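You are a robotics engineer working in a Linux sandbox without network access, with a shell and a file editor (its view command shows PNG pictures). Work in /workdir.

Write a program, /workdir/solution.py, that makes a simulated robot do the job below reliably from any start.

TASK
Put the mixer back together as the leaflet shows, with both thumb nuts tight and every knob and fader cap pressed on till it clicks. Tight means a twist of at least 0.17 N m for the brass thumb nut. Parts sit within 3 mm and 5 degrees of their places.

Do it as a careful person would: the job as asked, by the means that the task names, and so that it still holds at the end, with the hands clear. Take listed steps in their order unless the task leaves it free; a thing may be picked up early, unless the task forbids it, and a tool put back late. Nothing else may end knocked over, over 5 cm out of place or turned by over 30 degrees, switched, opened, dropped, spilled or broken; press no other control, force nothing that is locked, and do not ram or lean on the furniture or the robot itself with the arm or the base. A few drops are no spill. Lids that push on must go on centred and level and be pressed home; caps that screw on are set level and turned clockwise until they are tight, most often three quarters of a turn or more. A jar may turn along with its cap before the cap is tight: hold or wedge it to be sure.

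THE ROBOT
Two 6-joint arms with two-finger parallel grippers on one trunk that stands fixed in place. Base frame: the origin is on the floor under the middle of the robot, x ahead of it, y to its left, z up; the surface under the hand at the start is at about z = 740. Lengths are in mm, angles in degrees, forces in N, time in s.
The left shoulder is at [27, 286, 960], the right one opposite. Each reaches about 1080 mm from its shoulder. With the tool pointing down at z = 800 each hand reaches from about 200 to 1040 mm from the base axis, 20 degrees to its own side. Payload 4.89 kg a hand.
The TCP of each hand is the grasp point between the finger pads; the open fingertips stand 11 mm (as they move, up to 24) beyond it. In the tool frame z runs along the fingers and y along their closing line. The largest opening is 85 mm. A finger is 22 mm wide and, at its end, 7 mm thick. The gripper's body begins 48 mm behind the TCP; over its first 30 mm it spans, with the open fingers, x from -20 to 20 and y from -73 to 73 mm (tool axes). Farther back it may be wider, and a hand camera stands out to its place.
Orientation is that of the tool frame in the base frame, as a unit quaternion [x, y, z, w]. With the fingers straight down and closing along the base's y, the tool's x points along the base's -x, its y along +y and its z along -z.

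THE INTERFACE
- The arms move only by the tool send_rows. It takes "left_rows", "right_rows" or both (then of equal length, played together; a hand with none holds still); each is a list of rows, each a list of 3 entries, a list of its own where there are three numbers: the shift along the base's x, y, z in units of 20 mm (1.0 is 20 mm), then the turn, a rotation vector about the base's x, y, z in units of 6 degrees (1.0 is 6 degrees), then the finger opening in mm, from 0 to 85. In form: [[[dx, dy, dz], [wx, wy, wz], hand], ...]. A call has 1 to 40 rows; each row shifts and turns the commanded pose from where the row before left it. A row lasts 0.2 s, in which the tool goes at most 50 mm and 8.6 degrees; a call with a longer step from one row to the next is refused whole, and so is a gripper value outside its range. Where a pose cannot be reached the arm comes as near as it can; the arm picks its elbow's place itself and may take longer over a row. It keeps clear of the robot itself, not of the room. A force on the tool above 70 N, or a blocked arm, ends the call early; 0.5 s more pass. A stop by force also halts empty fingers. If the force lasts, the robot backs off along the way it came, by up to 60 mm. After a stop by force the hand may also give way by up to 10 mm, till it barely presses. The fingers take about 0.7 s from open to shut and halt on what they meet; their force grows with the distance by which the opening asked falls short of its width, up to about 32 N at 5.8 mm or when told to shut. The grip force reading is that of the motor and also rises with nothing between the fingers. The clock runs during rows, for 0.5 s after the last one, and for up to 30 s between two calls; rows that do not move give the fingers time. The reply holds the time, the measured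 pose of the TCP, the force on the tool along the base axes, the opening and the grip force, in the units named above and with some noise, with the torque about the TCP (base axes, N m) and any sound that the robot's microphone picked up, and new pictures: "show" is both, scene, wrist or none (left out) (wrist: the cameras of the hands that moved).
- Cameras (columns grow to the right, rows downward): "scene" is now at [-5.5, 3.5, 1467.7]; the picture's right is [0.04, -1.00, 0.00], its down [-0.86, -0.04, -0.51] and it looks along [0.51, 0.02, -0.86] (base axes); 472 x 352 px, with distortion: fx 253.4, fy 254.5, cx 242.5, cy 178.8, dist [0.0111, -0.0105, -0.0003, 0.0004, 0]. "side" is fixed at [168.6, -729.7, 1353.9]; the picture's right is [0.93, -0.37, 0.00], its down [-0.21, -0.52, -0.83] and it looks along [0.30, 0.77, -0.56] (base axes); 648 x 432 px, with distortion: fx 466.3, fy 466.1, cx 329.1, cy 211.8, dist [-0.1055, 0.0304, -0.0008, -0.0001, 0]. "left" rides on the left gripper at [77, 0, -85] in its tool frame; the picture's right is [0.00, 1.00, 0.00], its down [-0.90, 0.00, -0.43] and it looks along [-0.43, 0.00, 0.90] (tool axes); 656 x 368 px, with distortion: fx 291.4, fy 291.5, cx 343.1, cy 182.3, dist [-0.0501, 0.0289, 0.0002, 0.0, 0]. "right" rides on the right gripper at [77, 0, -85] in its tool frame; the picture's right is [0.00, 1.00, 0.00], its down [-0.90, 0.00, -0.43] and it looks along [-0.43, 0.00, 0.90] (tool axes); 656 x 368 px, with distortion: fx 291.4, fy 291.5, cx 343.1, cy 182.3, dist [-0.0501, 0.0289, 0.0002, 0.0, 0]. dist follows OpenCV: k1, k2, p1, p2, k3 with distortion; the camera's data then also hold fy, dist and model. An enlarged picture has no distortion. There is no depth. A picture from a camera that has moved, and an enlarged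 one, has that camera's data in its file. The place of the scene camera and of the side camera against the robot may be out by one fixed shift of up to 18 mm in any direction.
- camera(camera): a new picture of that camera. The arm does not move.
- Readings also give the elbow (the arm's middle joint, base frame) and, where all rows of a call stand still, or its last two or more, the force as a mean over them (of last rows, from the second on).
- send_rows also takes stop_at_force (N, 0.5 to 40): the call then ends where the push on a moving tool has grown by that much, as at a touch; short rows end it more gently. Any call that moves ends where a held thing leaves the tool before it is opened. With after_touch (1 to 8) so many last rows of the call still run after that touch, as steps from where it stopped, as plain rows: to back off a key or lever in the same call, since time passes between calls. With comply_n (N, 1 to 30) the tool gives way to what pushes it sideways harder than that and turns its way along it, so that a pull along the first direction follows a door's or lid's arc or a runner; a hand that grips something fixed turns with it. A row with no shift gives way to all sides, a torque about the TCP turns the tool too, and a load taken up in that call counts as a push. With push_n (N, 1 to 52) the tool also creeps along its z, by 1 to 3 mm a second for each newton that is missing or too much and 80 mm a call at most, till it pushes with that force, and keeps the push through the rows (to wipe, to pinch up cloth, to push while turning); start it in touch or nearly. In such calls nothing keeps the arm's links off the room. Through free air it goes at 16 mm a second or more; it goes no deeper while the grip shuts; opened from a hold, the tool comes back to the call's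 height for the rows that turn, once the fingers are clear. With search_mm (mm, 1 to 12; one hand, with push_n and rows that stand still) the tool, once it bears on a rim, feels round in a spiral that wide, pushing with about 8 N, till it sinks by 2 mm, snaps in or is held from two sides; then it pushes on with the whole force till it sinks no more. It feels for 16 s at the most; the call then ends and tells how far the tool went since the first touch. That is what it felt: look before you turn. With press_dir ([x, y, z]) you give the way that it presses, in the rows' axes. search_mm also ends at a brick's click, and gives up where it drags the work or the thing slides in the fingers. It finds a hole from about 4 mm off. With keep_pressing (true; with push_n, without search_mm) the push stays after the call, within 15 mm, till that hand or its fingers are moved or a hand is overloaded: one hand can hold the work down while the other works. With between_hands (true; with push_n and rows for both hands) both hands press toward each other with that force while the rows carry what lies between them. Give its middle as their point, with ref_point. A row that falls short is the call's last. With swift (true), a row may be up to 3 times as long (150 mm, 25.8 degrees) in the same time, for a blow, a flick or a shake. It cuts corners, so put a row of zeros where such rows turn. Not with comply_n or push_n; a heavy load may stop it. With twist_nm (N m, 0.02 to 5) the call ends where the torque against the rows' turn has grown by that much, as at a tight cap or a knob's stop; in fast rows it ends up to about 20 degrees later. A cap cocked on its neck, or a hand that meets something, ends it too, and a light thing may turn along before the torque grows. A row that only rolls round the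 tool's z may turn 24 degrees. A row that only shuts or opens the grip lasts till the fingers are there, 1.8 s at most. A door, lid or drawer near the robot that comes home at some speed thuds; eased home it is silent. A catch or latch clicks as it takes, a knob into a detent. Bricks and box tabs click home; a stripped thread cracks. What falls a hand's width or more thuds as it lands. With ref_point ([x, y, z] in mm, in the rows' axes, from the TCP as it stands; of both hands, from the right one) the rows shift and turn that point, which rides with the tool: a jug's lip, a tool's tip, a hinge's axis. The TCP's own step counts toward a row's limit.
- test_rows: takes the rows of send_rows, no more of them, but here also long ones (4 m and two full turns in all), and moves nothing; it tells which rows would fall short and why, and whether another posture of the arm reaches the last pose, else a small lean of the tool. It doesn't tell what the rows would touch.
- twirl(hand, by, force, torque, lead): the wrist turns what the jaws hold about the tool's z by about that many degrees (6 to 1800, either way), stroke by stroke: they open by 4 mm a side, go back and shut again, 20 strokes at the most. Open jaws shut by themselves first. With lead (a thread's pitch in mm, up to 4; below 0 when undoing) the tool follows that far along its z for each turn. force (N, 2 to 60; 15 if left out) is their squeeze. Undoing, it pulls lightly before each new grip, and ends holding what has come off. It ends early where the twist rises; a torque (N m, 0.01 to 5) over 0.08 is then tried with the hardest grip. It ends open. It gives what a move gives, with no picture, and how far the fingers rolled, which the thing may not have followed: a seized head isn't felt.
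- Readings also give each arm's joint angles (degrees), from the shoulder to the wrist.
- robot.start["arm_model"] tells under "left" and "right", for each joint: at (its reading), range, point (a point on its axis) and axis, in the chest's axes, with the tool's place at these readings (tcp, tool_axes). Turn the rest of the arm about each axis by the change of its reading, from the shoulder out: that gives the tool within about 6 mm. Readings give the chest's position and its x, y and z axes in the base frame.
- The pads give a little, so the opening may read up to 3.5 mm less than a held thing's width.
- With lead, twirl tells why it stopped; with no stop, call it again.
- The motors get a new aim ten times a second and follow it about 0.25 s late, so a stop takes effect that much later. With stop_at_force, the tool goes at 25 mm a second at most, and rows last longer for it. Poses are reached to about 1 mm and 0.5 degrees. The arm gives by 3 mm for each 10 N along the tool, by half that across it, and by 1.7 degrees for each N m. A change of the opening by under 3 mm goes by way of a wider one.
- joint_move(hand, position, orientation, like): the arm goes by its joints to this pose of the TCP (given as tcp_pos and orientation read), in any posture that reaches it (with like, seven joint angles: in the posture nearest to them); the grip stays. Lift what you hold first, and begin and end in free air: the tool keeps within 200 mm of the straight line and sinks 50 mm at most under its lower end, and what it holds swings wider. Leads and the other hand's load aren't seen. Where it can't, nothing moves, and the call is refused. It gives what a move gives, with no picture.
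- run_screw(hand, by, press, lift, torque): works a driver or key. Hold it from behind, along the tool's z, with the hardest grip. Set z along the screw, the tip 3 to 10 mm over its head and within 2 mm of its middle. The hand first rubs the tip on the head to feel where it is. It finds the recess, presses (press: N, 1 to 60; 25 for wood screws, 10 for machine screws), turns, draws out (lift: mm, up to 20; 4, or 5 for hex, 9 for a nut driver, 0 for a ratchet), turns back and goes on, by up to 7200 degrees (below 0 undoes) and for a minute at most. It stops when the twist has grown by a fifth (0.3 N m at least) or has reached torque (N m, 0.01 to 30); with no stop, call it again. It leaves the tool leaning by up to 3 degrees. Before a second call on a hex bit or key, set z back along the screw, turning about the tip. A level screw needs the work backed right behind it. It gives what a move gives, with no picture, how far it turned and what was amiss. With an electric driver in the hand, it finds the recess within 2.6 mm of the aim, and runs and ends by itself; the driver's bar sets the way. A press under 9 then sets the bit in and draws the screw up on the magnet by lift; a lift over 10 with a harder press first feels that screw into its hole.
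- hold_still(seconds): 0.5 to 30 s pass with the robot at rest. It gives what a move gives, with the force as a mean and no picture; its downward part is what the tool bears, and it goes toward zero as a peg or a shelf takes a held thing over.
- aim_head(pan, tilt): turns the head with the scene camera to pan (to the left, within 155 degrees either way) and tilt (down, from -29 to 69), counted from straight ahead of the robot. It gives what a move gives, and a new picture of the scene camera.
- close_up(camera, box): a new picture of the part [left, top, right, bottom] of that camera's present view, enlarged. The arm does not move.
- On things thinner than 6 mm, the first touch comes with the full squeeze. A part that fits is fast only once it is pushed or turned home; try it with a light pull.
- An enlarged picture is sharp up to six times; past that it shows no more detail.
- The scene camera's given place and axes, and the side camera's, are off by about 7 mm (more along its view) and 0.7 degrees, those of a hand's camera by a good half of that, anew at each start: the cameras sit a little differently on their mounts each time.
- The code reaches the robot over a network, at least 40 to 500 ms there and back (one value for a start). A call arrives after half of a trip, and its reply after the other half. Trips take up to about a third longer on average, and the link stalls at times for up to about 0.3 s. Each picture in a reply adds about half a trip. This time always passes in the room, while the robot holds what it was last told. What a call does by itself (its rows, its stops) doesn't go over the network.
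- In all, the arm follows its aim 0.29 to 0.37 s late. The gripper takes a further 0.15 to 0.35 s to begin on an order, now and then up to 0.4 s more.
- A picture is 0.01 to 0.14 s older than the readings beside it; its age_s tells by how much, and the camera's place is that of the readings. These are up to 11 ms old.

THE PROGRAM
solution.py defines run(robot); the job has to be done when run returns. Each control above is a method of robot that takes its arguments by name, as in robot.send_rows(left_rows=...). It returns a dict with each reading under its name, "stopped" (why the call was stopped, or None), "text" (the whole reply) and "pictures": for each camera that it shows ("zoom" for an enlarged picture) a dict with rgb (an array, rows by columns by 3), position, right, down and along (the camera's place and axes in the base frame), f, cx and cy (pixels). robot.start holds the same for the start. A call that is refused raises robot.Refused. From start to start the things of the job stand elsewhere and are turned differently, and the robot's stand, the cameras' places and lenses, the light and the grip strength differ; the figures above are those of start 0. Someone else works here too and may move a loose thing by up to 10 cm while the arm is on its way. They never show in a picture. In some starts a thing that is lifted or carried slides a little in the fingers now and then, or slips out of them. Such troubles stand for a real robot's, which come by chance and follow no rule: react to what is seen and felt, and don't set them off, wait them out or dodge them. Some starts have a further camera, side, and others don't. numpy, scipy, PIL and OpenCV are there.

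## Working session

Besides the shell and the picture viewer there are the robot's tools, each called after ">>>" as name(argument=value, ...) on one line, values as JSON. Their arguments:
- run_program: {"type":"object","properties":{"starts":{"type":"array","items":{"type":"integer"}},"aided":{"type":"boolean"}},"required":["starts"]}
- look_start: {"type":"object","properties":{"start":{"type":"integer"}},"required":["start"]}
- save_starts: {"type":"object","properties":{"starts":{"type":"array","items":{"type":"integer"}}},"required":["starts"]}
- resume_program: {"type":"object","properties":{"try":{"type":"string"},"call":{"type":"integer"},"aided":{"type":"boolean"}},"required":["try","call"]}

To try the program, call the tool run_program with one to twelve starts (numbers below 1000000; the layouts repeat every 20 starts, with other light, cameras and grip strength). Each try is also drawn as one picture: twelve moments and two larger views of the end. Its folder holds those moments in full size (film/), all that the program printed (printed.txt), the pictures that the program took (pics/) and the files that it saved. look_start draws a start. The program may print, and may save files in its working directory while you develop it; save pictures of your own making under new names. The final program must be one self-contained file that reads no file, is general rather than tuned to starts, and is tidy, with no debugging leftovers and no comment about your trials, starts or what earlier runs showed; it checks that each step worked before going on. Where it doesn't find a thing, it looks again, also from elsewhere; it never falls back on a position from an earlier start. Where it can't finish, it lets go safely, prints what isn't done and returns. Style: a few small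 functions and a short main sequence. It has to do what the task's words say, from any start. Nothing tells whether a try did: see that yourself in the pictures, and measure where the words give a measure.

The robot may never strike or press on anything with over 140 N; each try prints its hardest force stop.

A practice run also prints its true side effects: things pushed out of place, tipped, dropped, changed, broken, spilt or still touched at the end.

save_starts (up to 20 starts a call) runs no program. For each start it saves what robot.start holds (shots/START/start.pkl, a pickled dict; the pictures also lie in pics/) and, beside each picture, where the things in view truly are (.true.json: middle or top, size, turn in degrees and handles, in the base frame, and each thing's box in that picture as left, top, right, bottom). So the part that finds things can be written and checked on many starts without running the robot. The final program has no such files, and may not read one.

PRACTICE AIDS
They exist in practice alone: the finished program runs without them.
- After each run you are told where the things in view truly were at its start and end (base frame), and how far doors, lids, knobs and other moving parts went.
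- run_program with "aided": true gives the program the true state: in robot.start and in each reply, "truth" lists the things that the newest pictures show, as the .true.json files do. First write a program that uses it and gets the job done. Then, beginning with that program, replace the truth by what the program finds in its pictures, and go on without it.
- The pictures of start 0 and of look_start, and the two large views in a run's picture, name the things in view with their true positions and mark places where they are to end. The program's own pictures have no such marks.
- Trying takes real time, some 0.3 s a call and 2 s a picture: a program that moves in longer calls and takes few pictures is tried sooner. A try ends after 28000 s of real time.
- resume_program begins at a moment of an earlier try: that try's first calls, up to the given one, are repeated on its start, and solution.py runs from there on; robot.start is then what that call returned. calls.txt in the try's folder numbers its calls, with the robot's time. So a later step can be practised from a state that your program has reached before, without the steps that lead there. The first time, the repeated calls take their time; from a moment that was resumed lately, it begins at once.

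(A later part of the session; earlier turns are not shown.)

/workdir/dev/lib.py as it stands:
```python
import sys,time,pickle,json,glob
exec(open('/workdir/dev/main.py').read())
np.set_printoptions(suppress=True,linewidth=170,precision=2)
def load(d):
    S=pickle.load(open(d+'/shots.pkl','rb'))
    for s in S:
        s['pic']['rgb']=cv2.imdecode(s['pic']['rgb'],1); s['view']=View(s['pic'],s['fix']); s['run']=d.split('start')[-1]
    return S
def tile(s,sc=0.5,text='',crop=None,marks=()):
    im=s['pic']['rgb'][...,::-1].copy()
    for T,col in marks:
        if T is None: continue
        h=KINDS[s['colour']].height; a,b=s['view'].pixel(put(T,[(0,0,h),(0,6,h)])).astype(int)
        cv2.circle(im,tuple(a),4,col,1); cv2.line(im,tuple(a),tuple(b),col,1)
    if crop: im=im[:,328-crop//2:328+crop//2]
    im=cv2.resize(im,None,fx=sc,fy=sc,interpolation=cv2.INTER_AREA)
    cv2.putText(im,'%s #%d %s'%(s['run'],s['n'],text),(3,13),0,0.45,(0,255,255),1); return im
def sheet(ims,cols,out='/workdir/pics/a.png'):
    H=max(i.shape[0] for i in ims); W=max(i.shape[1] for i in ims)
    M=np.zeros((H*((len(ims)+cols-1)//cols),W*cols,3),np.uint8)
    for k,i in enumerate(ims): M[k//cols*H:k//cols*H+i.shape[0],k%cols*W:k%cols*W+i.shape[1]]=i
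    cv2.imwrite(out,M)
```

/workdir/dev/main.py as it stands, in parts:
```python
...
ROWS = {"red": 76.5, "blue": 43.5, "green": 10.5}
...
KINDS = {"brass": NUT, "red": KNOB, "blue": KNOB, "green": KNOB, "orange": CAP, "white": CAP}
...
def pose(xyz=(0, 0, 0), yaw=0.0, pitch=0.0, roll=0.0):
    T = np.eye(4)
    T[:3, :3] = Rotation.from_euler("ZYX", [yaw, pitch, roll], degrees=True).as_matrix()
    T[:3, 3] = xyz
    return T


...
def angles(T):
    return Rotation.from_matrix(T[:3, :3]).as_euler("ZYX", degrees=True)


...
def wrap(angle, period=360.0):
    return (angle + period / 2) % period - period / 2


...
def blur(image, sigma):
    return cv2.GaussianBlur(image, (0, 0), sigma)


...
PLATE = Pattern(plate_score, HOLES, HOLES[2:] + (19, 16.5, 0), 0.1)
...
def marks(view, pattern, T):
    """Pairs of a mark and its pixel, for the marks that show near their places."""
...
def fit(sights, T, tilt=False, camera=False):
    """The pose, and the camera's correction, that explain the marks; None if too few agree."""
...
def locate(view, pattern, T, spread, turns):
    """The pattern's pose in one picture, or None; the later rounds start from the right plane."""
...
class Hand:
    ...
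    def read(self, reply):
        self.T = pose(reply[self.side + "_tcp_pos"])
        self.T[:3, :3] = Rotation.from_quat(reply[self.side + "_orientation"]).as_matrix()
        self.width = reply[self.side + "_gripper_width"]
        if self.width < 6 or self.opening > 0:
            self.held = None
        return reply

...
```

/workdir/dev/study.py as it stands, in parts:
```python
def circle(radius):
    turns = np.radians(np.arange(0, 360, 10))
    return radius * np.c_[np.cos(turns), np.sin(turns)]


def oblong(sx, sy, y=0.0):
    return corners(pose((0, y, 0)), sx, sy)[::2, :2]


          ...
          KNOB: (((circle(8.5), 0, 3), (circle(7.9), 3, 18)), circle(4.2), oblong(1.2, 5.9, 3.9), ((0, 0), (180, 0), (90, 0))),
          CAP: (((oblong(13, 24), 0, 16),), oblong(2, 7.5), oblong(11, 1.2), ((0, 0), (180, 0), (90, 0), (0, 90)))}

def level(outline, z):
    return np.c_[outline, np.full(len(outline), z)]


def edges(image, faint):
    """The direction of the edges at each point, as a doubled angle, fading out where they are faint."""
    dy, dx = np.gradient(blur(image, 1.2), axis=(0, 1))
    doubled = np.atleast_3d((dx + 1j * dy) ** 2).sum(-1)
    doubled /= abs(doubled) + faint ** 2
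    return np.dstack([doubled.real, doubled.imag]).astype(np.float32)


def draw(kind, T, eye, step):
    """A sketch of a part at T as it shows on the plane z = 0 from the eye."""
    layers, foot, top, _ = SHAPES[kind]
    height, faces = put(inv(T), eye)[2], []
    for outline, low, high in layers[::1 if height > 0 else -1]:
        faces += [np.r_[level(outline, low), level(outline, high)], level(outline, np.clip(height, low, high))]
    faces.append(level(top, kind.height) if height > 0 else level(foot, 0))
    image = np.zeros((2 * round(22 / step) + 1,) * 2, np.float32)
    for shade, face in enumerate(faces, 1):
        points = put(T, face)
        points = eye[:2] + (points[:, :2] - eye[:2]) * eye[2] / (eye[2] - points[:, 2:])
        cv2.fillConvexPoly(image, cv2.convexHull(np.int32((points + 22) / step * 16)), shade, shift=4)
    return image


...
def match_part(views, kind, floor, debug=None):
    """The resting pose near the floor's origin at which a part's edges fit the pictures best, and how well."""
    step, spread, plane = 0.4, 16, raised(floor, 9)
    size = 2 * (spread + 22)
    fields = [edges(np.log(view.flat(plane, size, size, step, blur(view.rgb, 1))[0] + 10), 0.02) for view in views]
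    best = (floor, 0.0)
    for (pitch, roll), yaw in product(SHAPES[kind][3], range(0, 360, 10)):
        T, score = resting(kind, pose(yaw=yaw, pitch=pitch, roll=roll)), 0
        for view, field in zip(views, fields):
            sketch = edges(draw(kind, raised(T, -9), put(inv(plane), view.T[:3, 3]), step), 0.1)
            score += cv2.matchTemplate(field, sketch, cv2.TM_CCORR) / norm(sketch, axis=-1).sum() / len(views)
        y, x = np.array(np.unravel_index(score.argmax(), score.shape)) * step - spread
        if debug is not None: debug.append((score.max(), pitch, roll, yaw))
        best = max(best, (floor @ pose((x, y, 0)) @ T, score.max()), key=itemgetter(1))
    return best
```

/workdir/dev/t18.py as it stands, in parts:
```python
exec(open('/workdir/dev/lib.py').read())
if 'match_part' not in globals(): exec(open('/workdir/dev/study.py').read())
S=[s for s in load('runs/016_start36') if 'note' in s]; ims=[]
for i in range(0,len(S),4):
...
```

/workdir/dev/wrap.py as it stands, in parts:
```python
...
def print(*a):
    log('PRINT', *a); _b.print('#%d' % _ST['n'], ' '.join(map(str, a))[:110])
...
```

View /workdir/pics/a.png

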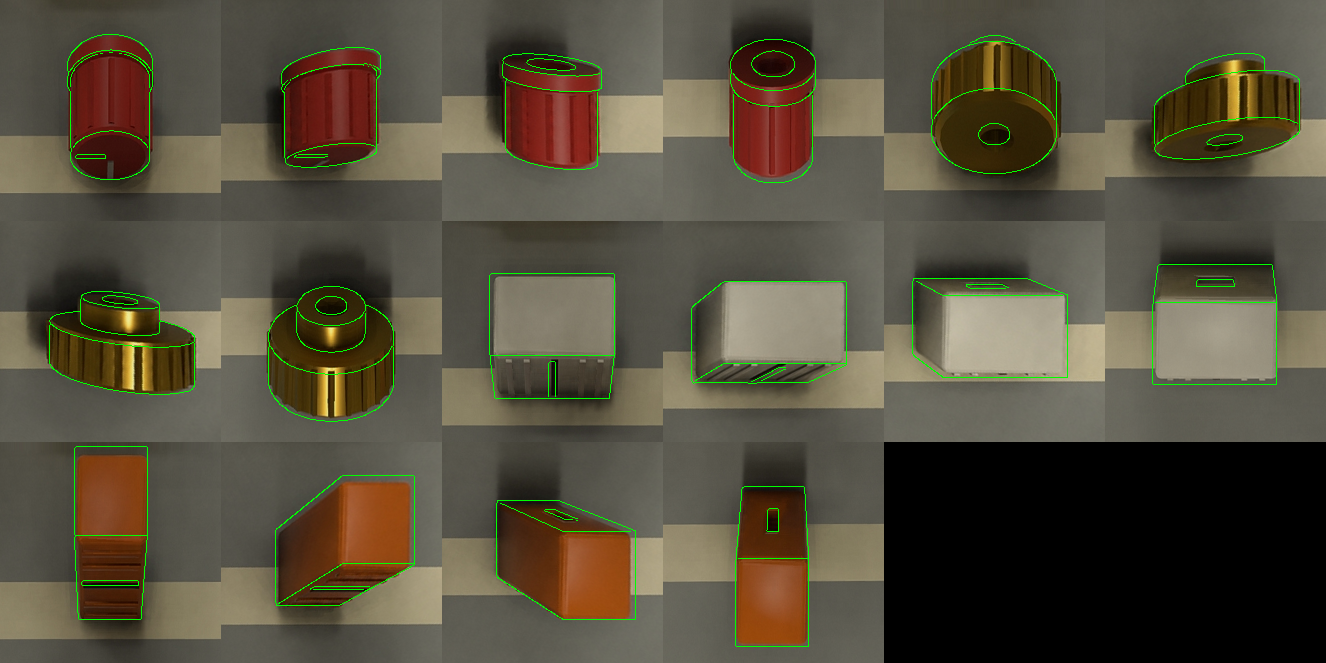

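```bash
cd /workdir; cat > dev/t19.py <<'EOF'
exec(open('/workdir/dev/lib.py').read())
src=open('/workdir/dev/study.py').read()
S=[s for s in load('runs/016_start36') if 'note' in s]
def trial(name,subs,cols):
    t=src
    for a,b in subs:
        assert a in t,a; t=t.replace(a,b)
    exec(t,globals()); out=[]
    for i in range(0,len(S),4):
        G=S[i:i+4]
        if G[0]['colour'] not in cols or G[0]['note']==4: continue
        k=KINDS[G[0]['colour']]; D=[]
        T,sc=match_part([s['view'] for s in G],k,pose((*G[0]['at'][:2],G[0]['at'][2]-8)),D)
        D.sort(reverse=True); b=D[0]
        alt=next(d for d in D if d[1:3]!=b[1:3] or (d[1:3]!=(0,0) and d[1:3]!=(180,0) and abs(wrap(d[3]-b[3]))>40))
        out.append('%.2f/%.2f'%(sc,sc-alt[0]))
    print(name,' '.join(out),flush=True)
C=('white','orange')
trial('base',[],C)
A=[('(oblong(13, 24), 0, 16)','(oblong(12.6, 23.2), 0.3, 15.7)')]
trial('small',A,C)
A+=[('oblong(2, 7.5)','oblong(2.2, 7.5)'),('oblong(11, 1.2)','oblong(11, 1.4)'),('level(top, kind.height)','level(top, layers[-1][2])')]
trial('marks',A,C)
trial('faint.04',A+[('+ 10), 0.02)','+ 10), 0.04)')],C)
trial('faint.01',A+[('+ 10), 0.02)','+ 10), 0.01)')],C)
trial('blur.8',A+[('blur(image, 1.2)','blur(image, 0.8)')],C)
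trial('strongmark',A+[('16)), shade, shift','16)), shade if shade < len(faces) else 30, shift')],C)
EOF
python3 dev/t19.py
```

```text
base 0.64/0.09 0.60/0.06 0.69/0.12 0.56/0.05 0.77/0.12 0.71/0.07 0.79/0.20 0.72/0.06
small 0.71/0.14 0.66/0.07 0.76/0.19 0.64/0.06 0.86/0.13 0.80/0.09 0.88/0.22 0.81/0.06
marks 0.70/0.14 0.65/0.07 0.76/0.19 0.63/0.05 0.85/0.12 0.80/0.09 0.88/0.22 0.82/0.07
faint.04 0.64/0.15 0.59/0.06 0.69/0.18 0.57/0.05 0.81/0.12 0.75/0.08 0.83/0.20 0.78/0.06
faint.01 0.73/0.13 0.68/0.07 0.80/0.19 0.66/0.06 0.87/0.12 0.82/0.09 0.89/0.23 0.84/0.07
blur.8 0.71/0.15 0.66/0.07 0.78/0.20 0.64/0.06 0.86/0.12 0.78/0.08 0.88/0.24 0.82/0.08
strongmark 0.67/0.14 0.63/0.11 0.75/0.22 0.60/0.08 0.77/0.14 0.76/0.12 0.85/0.33 0.78/0.10
```

```bash
cd /workdir; cat runs/015_start43/log.txt | cut -c1-250 | head -12; grep -A3 -B1 "pull_closer" runs/014_start23/log.txt | cut -c1-250 | head; for s in 37 38 42; do echo == $s; awk '$1>=36 && $1<=50' runs/015_start$s/log.txt | grep -v take_plate | cut -c1-170; done
```

```text
   3    5.3 spot_mixer [857.8 108.5 787. ][88.2  0.   0. ] 
  15   24.6 measure_mixer None left [829.1 116.9 786.2][-92.5  -0.   -0. ] fix [ 0.  -2.7 -7.7][ 0.7 -0.8  0.2]
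  17   31.4     ['pull_closer', 'move'] {'stop_at_force': 10} [720.0, 120.2, 808.5] F [-1.0, 0.5, -0.6] w 24.4  
  19   35.3     ['pull_closer', 'move'] {} [691.4, 119.6, 808.7] F [0.2, 0.0, 0.6] w 0.0 stopped in row 10 (left hand): the held thing left the tool; the commanded pose is now the measured one 
  19   35.3 PRINT Stopped: stopped in row 10 (left hand): the held thing left the tool; the commanded pose is now the measured one
  23   42.1 PRINT Not done: faceplate; brass thumb nut at (0, -110.5); brass thumb nut at (0, 110.5); red knob at (-57, 76.5); red knob at (-19, 76.5); red knob at (19, 76.5); red knob at (57, 76.5); blue knob at (-57, 43.5); blue knob at (-19, 43.5)
  15   26.5 measure_mixer None left [830.5 118.4 785.7][-92.1  -0.   -0. ] fix [-3.1  3.3  1.4][-0.4 -0.1  0.2]
  17   33.5     ['pull_closer', 'move'] {'stop_at_force': 10} [719.0, 121.4, 807.9] F [0.8, -0.2, 0.5] w 25.0  
  32   57.8 measure_mixer None left [793.  120.3 786.5][-92.2   0.    0. ] fix [-3.3  2.8  0.8][-0.3 -0.1 -0. ]
  46   83.5 measure_mixer None right [793.9 119.1 787. ][-91.9  -0.    0. ] fix [ 4.1  0.6 -1.1][ 0.2 -0.3 -0.7]
  51   95.2 find_plate [790.8 356.7 742.2][-91.4   0.1  -0.2] 
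== 37
  36   70.4 see_plate [448.1 274.  742.3][-86.2   0.1   0.3] 
  41   80.2 see_plate [476.5  57.6 823.2][-89.6   0.9   0.7] 
  45   85.3     ['lay_plate', 'move'] {'stop_at_force': 5} [450.2, 62.1, 824.7] F [-0.1, 0.2, -2.9] w 16.0 stopped in row 6 (left hand): the force on the tool changed by 
  46   86.9     ['lay_plate', 'move'] {'stop_at_force': 10} [450.3, 62.1, 822.0] F [-0.7, 3.5, -1.2] w 16.0 stopped in row 4 (left hand): the force on the tool changed by
  46   86.9 PRINT The faceplate: the faceplate rests on the shafts
  48   98.0     ['let_go', 'move'] {'stop_at_force': 4} [423.4, 274.2, 778.0] F [-0.2, 0.2, -3.1] w 16.0 stopped in row 30 (left hand): the force on the tool changed by a
== 38
  37   78.3 find_plate [414.9 220.8 742.9][83.2  0.2  0.8] 
  39   83.4 see_plate [414.8 220.9 742.1][83.1  0.1  0. ] 
  44   97.7 see_plate [521.6   3.7 826.5][-90.1  -0.5   0.2] 
  47  101.6     ['lay_plate', 'move'] {'stop_at_force': 5} [497.0, 10.7, 828.4] F [-0.5, 0.3, -1.8] w 15.8 stopped in row 3 (left hand): the force on the tool changed by 
  48  103.0     ['lay_plate', 'move'] {'stop_at_force': 10} [497.2, 10.7, 828.4] F [-0.1, -0.1, -1.6] w 15.8 stopped in row 4 (left hand): the force on the tool changed b
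  48  103.0 PRINT The faceplate: the faceplate rests on the shafts
  50  118.7     ['let_go', 'move'] {'stop_at_force': 4} [433.7, 216.5, 768.4] F [0.2, -0.4, -3.8] w 15.8 stopped in row 30 (left hand): the force on the tool changed by a
== 42
  36   69.5 see_plate [402.3 252.7 742.1][-93.5  -0.1   0.5] 
  41   79.1 see_plate [407.   10.5 826.3][-87.3   0.1  -0.4] 
  44   82.9     ['lay_plate', 'move'] {'stop_at_force': 5} [385.9, 12.9, 819.7] F [-3.2, 0.3, -3.9] w 16.0 stopped in row 5 (left hand): the force on the tool changed by 
  45   84.4     ['lay_plate', 'move'] {'stop_at_force': 10} [385.9, 12.8, 815.2] F [-3.9, -0.7, -3.0] w 16.0 stopped in row 4 (left hand): the force on the tool changed b
  45   84.4 PRINT The faceplate: the faceplate rests on the shafts
  47   95.9     ['let_go', 'move'] {'stop_at_force': 4} [381.5, 257.6, 767.5] F [0.9, 0.5, -0.4] w 16.0 stopped in row 30 (left hand): the force on the tool changed by as
```

View /workdir/runs/015_start43/film/11_42s.png

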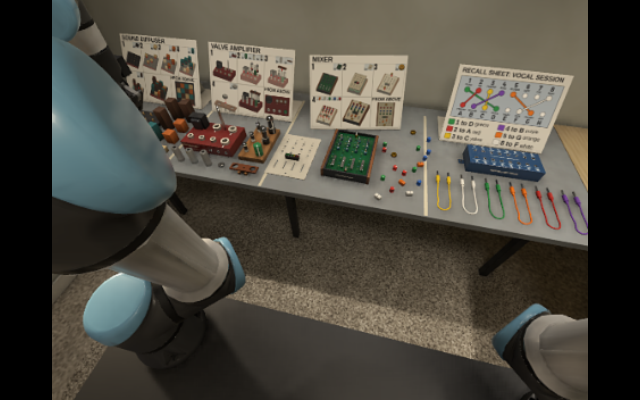

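```bash
cd /workdir; cat > dev/t20.py <<'EOF'
exec(open('/workdir/dev/lib.py').read())
for d in sys.argv[1:]:
    A=load(d); S=[s for s in A if s['tag'].endswith('see_plate') and 'lay_plate' in s['tag']]
    if not S: continue
    s=S[-1]; M=s['mixer']; v=s['view']
    if s['w']<30: continue
    T=locate(v,PLATE,M,16,range(-12,13,2)); 
    if T is None: print(s['run'],'none'); continue
    F=fit([(v,marks(v,PLATE,T))],M)[0]
    nuts=[(inv(a['guess'])@a['found'])[:2,3]@a['guess'][:2,:2].T@M[:2,:2] for a in A if a.get('colour')=='brass' and 'confirm' in a['tag'] and a.get('found') is not None]
    kn=[(inv(a['guess'])@a['found'])[:2,3] for a in A if a.get('colour') in ROWS and 'confirm' in a['tag'] and a.get('found') is not None]
    print(s['run'],len(marks(v,PLATE,T)),(inv(M)@F)[:3,3],'%.2f'%angles(inv(M)@F)[0],'| nuts',np.ravel(nuts).round(1),'knobs',np.mean(kn,0).round(1))
EOF
python3 dev/t20.py runs/015_* runs/014_*
```

```text
36 13 [-0.36  0.41 -0.4 ] -0.36 | nuts [-0.1 -0.1 -0.3  0.1] knobs [0.  0.3]
37 14 [-0.49 -1.04  0.61] 0.16 | nuts [ 3.2 -1.1 -0.4 -0.8] knobs [ 1.  -0.9]
38 14 [-0.94  0.44  0.71] 0.06 | nuts [-0.4  0.1 -0.7  0. ] knobs [-0.3 -0.4]
39 13 [ 0.18  0.17 -0.11] 0.12 | nuts [-0.2 -0.3 -0.7 -0.2] knobs [-0.2 -0.1]
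40 14 [ 0.56  0.01 -0.03] -0.02 | nuts [-0.4 -0.2  0.7  0. ] knobs [ 0.3 -0.2]
41 12 [-0.01  0.73  0.27] 0.25 | nuts [-0.6 -0.3  0.  -0.6] knobs [-0.1  0.1]
42 14 [-0.17 -0.81  0.28] -0.31 | nuts [-1.4  0.4  1.1  0.1] knobs [-0.1 -0. ]
44 14 [ 0.51  0.43 -0.12] 0.01 | nuts [-0.3  0.  -0.2 -0.3] knobs [0.2 0.2]
45 14 [-0.86 -0.74  0.38] 0.14 | nuts [ 0.7  0.  -0.7  0.3] knobs [0.1 0.2]
46 14 [-1.13 -0.69 -0.  ] 0.15 | nuts [ 0.   0.1 -0.   0.1] knobs [-0.1  0.3]
51 14 [-0.59 -0.3   0.06] -0.25 | nuts [0.8 0.1] knobs [ 0.  -0.3]
22 14 [ 0.24 -0.62  0.14] -0.14 | nuts [-0.3  0.2 -0.7  0.1] knobs [0.  0.2]
25 13 [0.39 0.03 0.77] -0.08 | nuts [ 0.6  0.  -1.2  0.1] knobs [-0.4  0.1]
26 12 [-0.12 -1.05 -0.14] -0.02 | nuts [ 0.4 -0.2 -0.1 -0.1] knobs [0.2 0.1]
27 14 [1.   0.25 0.16] -0.08 | nuts [-1.  -0.1 -0.5 -0.3] knobs [-0.3 -0. ]
28 14 [-0.28 -0.69  0.02] 0.16 | nuts [ 0.3 -0.4 -0.1 -0.5] knobs [0.2 0. ]
29 14 [-0.85 -0.39  0.34] 0.35 | nuts [ 0.3 -0.5 -0.7 -0.7] knobs [-0.1 -0.5]
30 13 [-0.08 -0.83 -0.09] 0.05 | nuts [-0.7 -0.3] knobs [-0.3  0.1]
32 13 [-0.67 -0.31 -0.14] -0.01 | nuts [-0.4 -0.2 -0.8 -0.4] knobs [-0.3 -0.1]
33 13 [ 0.17 -0.1   0.  ] 0.00 | nuts [-0.2 -0.3 -0.5 -0.1] knobs [-0.  0.]
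34 13 [-0.28 -0.76  0.56] 0.22 | nuts [-0.4 -0.5 -0.2 -0.5] knobs [-0.2 -0.2]
35 14 [ 0.75 -0.47  0.23] -0.57 | nuts [-0.4 -0.4] knobs [ 0.1 -0.1]
```

```bash
cd /workdir; python3 - <<'EOF'
s=open('dev/study.py').read()
for a,b in [('(oblong(13, 24), 0, 16)','(oblong(12.6, 23.2), 0.3, 15.7)'),('16)), shade, shift','16)), shade if shade < len(faces) else 30, shift'),('level(top, kind.height)','level(top, layers[-1][2])'),('0.4, 16, raised','0.4, 12, raised')]:
    s=s.replace(a,b)
open('dev/study.py','w').write(s)
t=open('dev/t19.py').read(); t=t[:t.index("C=('white'")]
t+='''
C=('brass',); N='(circle(6.6), 0, 5), (circle(12.2), 5.5, 14)'
trial('base',[],C)
for n in ['(circle(6.6), 0, 4), (circle(12.0), 5.8, 13.2)','(circle(6.6), 0, 4), (circle(12.0), 5.8, 13), (circle(10.6), 14, 14)','(circle(6.8), 0, 4), (circle(12.2), 5.2, 12.8), (circle(10.8), 14, 14)','(circle(7), 0, 4), (circle(12.0), 5.2, 14)','(circle(7), 0, 3.5), (circle(12.0), 5.2, 13.5)']:
    trial(n,[(N,n)],C)
C=('red',); N='(circle(8.5), 0, 3), (circle(7.9), 3, 18)'
trial('base',[],C)
for n in ['(circle(8.5), 0, 3), (circle(7.6), 3, 18)','(circle(8.4), 0, 3.2), (circle(7.7), 3.2, 17.6)','(circle(8.3), 0, 18),']:
    trial(n,[(N,n)],C)
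'''
open('dev/t19.py','w').write(t)
EOF
python3 dev/t19.py
```

```text
base 0.68/0.28 0.54/0.11 0.74/0.33 0.57/0.14
(circle(6.6), 0, 4), (circle(12.0), 5.8, 13.2) 0.69/0.29 0.49/0.07 0.71/0.28 0.49/0.09
(circle(6.6), 0, 4), (circle(12.0), 5.8, 13), (circle(10.6), 14, 14) 0.71/0.30 0.53/0.17 0.74/0.30 0.52/0.15
(circle(6.8), 0, 4), (circle(12.2), 5.2, 12.8), (circle(10.8), 14, 14) 0.74/0.31 0.55/0.16 0.74/0.30 0.53/0.15
(circle(7), 0, 4), (circle(12.0), 5.2, 14) 0.71/0.32 0.56/0.12 0.75/0.33 0.58/0.16
(circle(7), 0, 3.5), (circle(12.0), 5.2, 13.5) 0.72/0.33 0.55/0.13 0.74/0.30 0.55/0.14
base 0.74/0.36 0.62/0.12 0.72/0.09 0.63/0.12
(circle(8.5), 0, 3), (circle(7.6), 3, 18) 0.76/0.39 0.63/0.15 0.72/0.15 0.63/0.13
(circle(8.4), 0, 3.2), (circle(7.7), 3.2, 17.6) 0.76/0.37 0.64/0.17 0.73/0.16 0.64/0.14
(circle(8.3), 0, 18), 0.71/0.28 0.67/0.03 0.78/0.12 0.70/0.01
```

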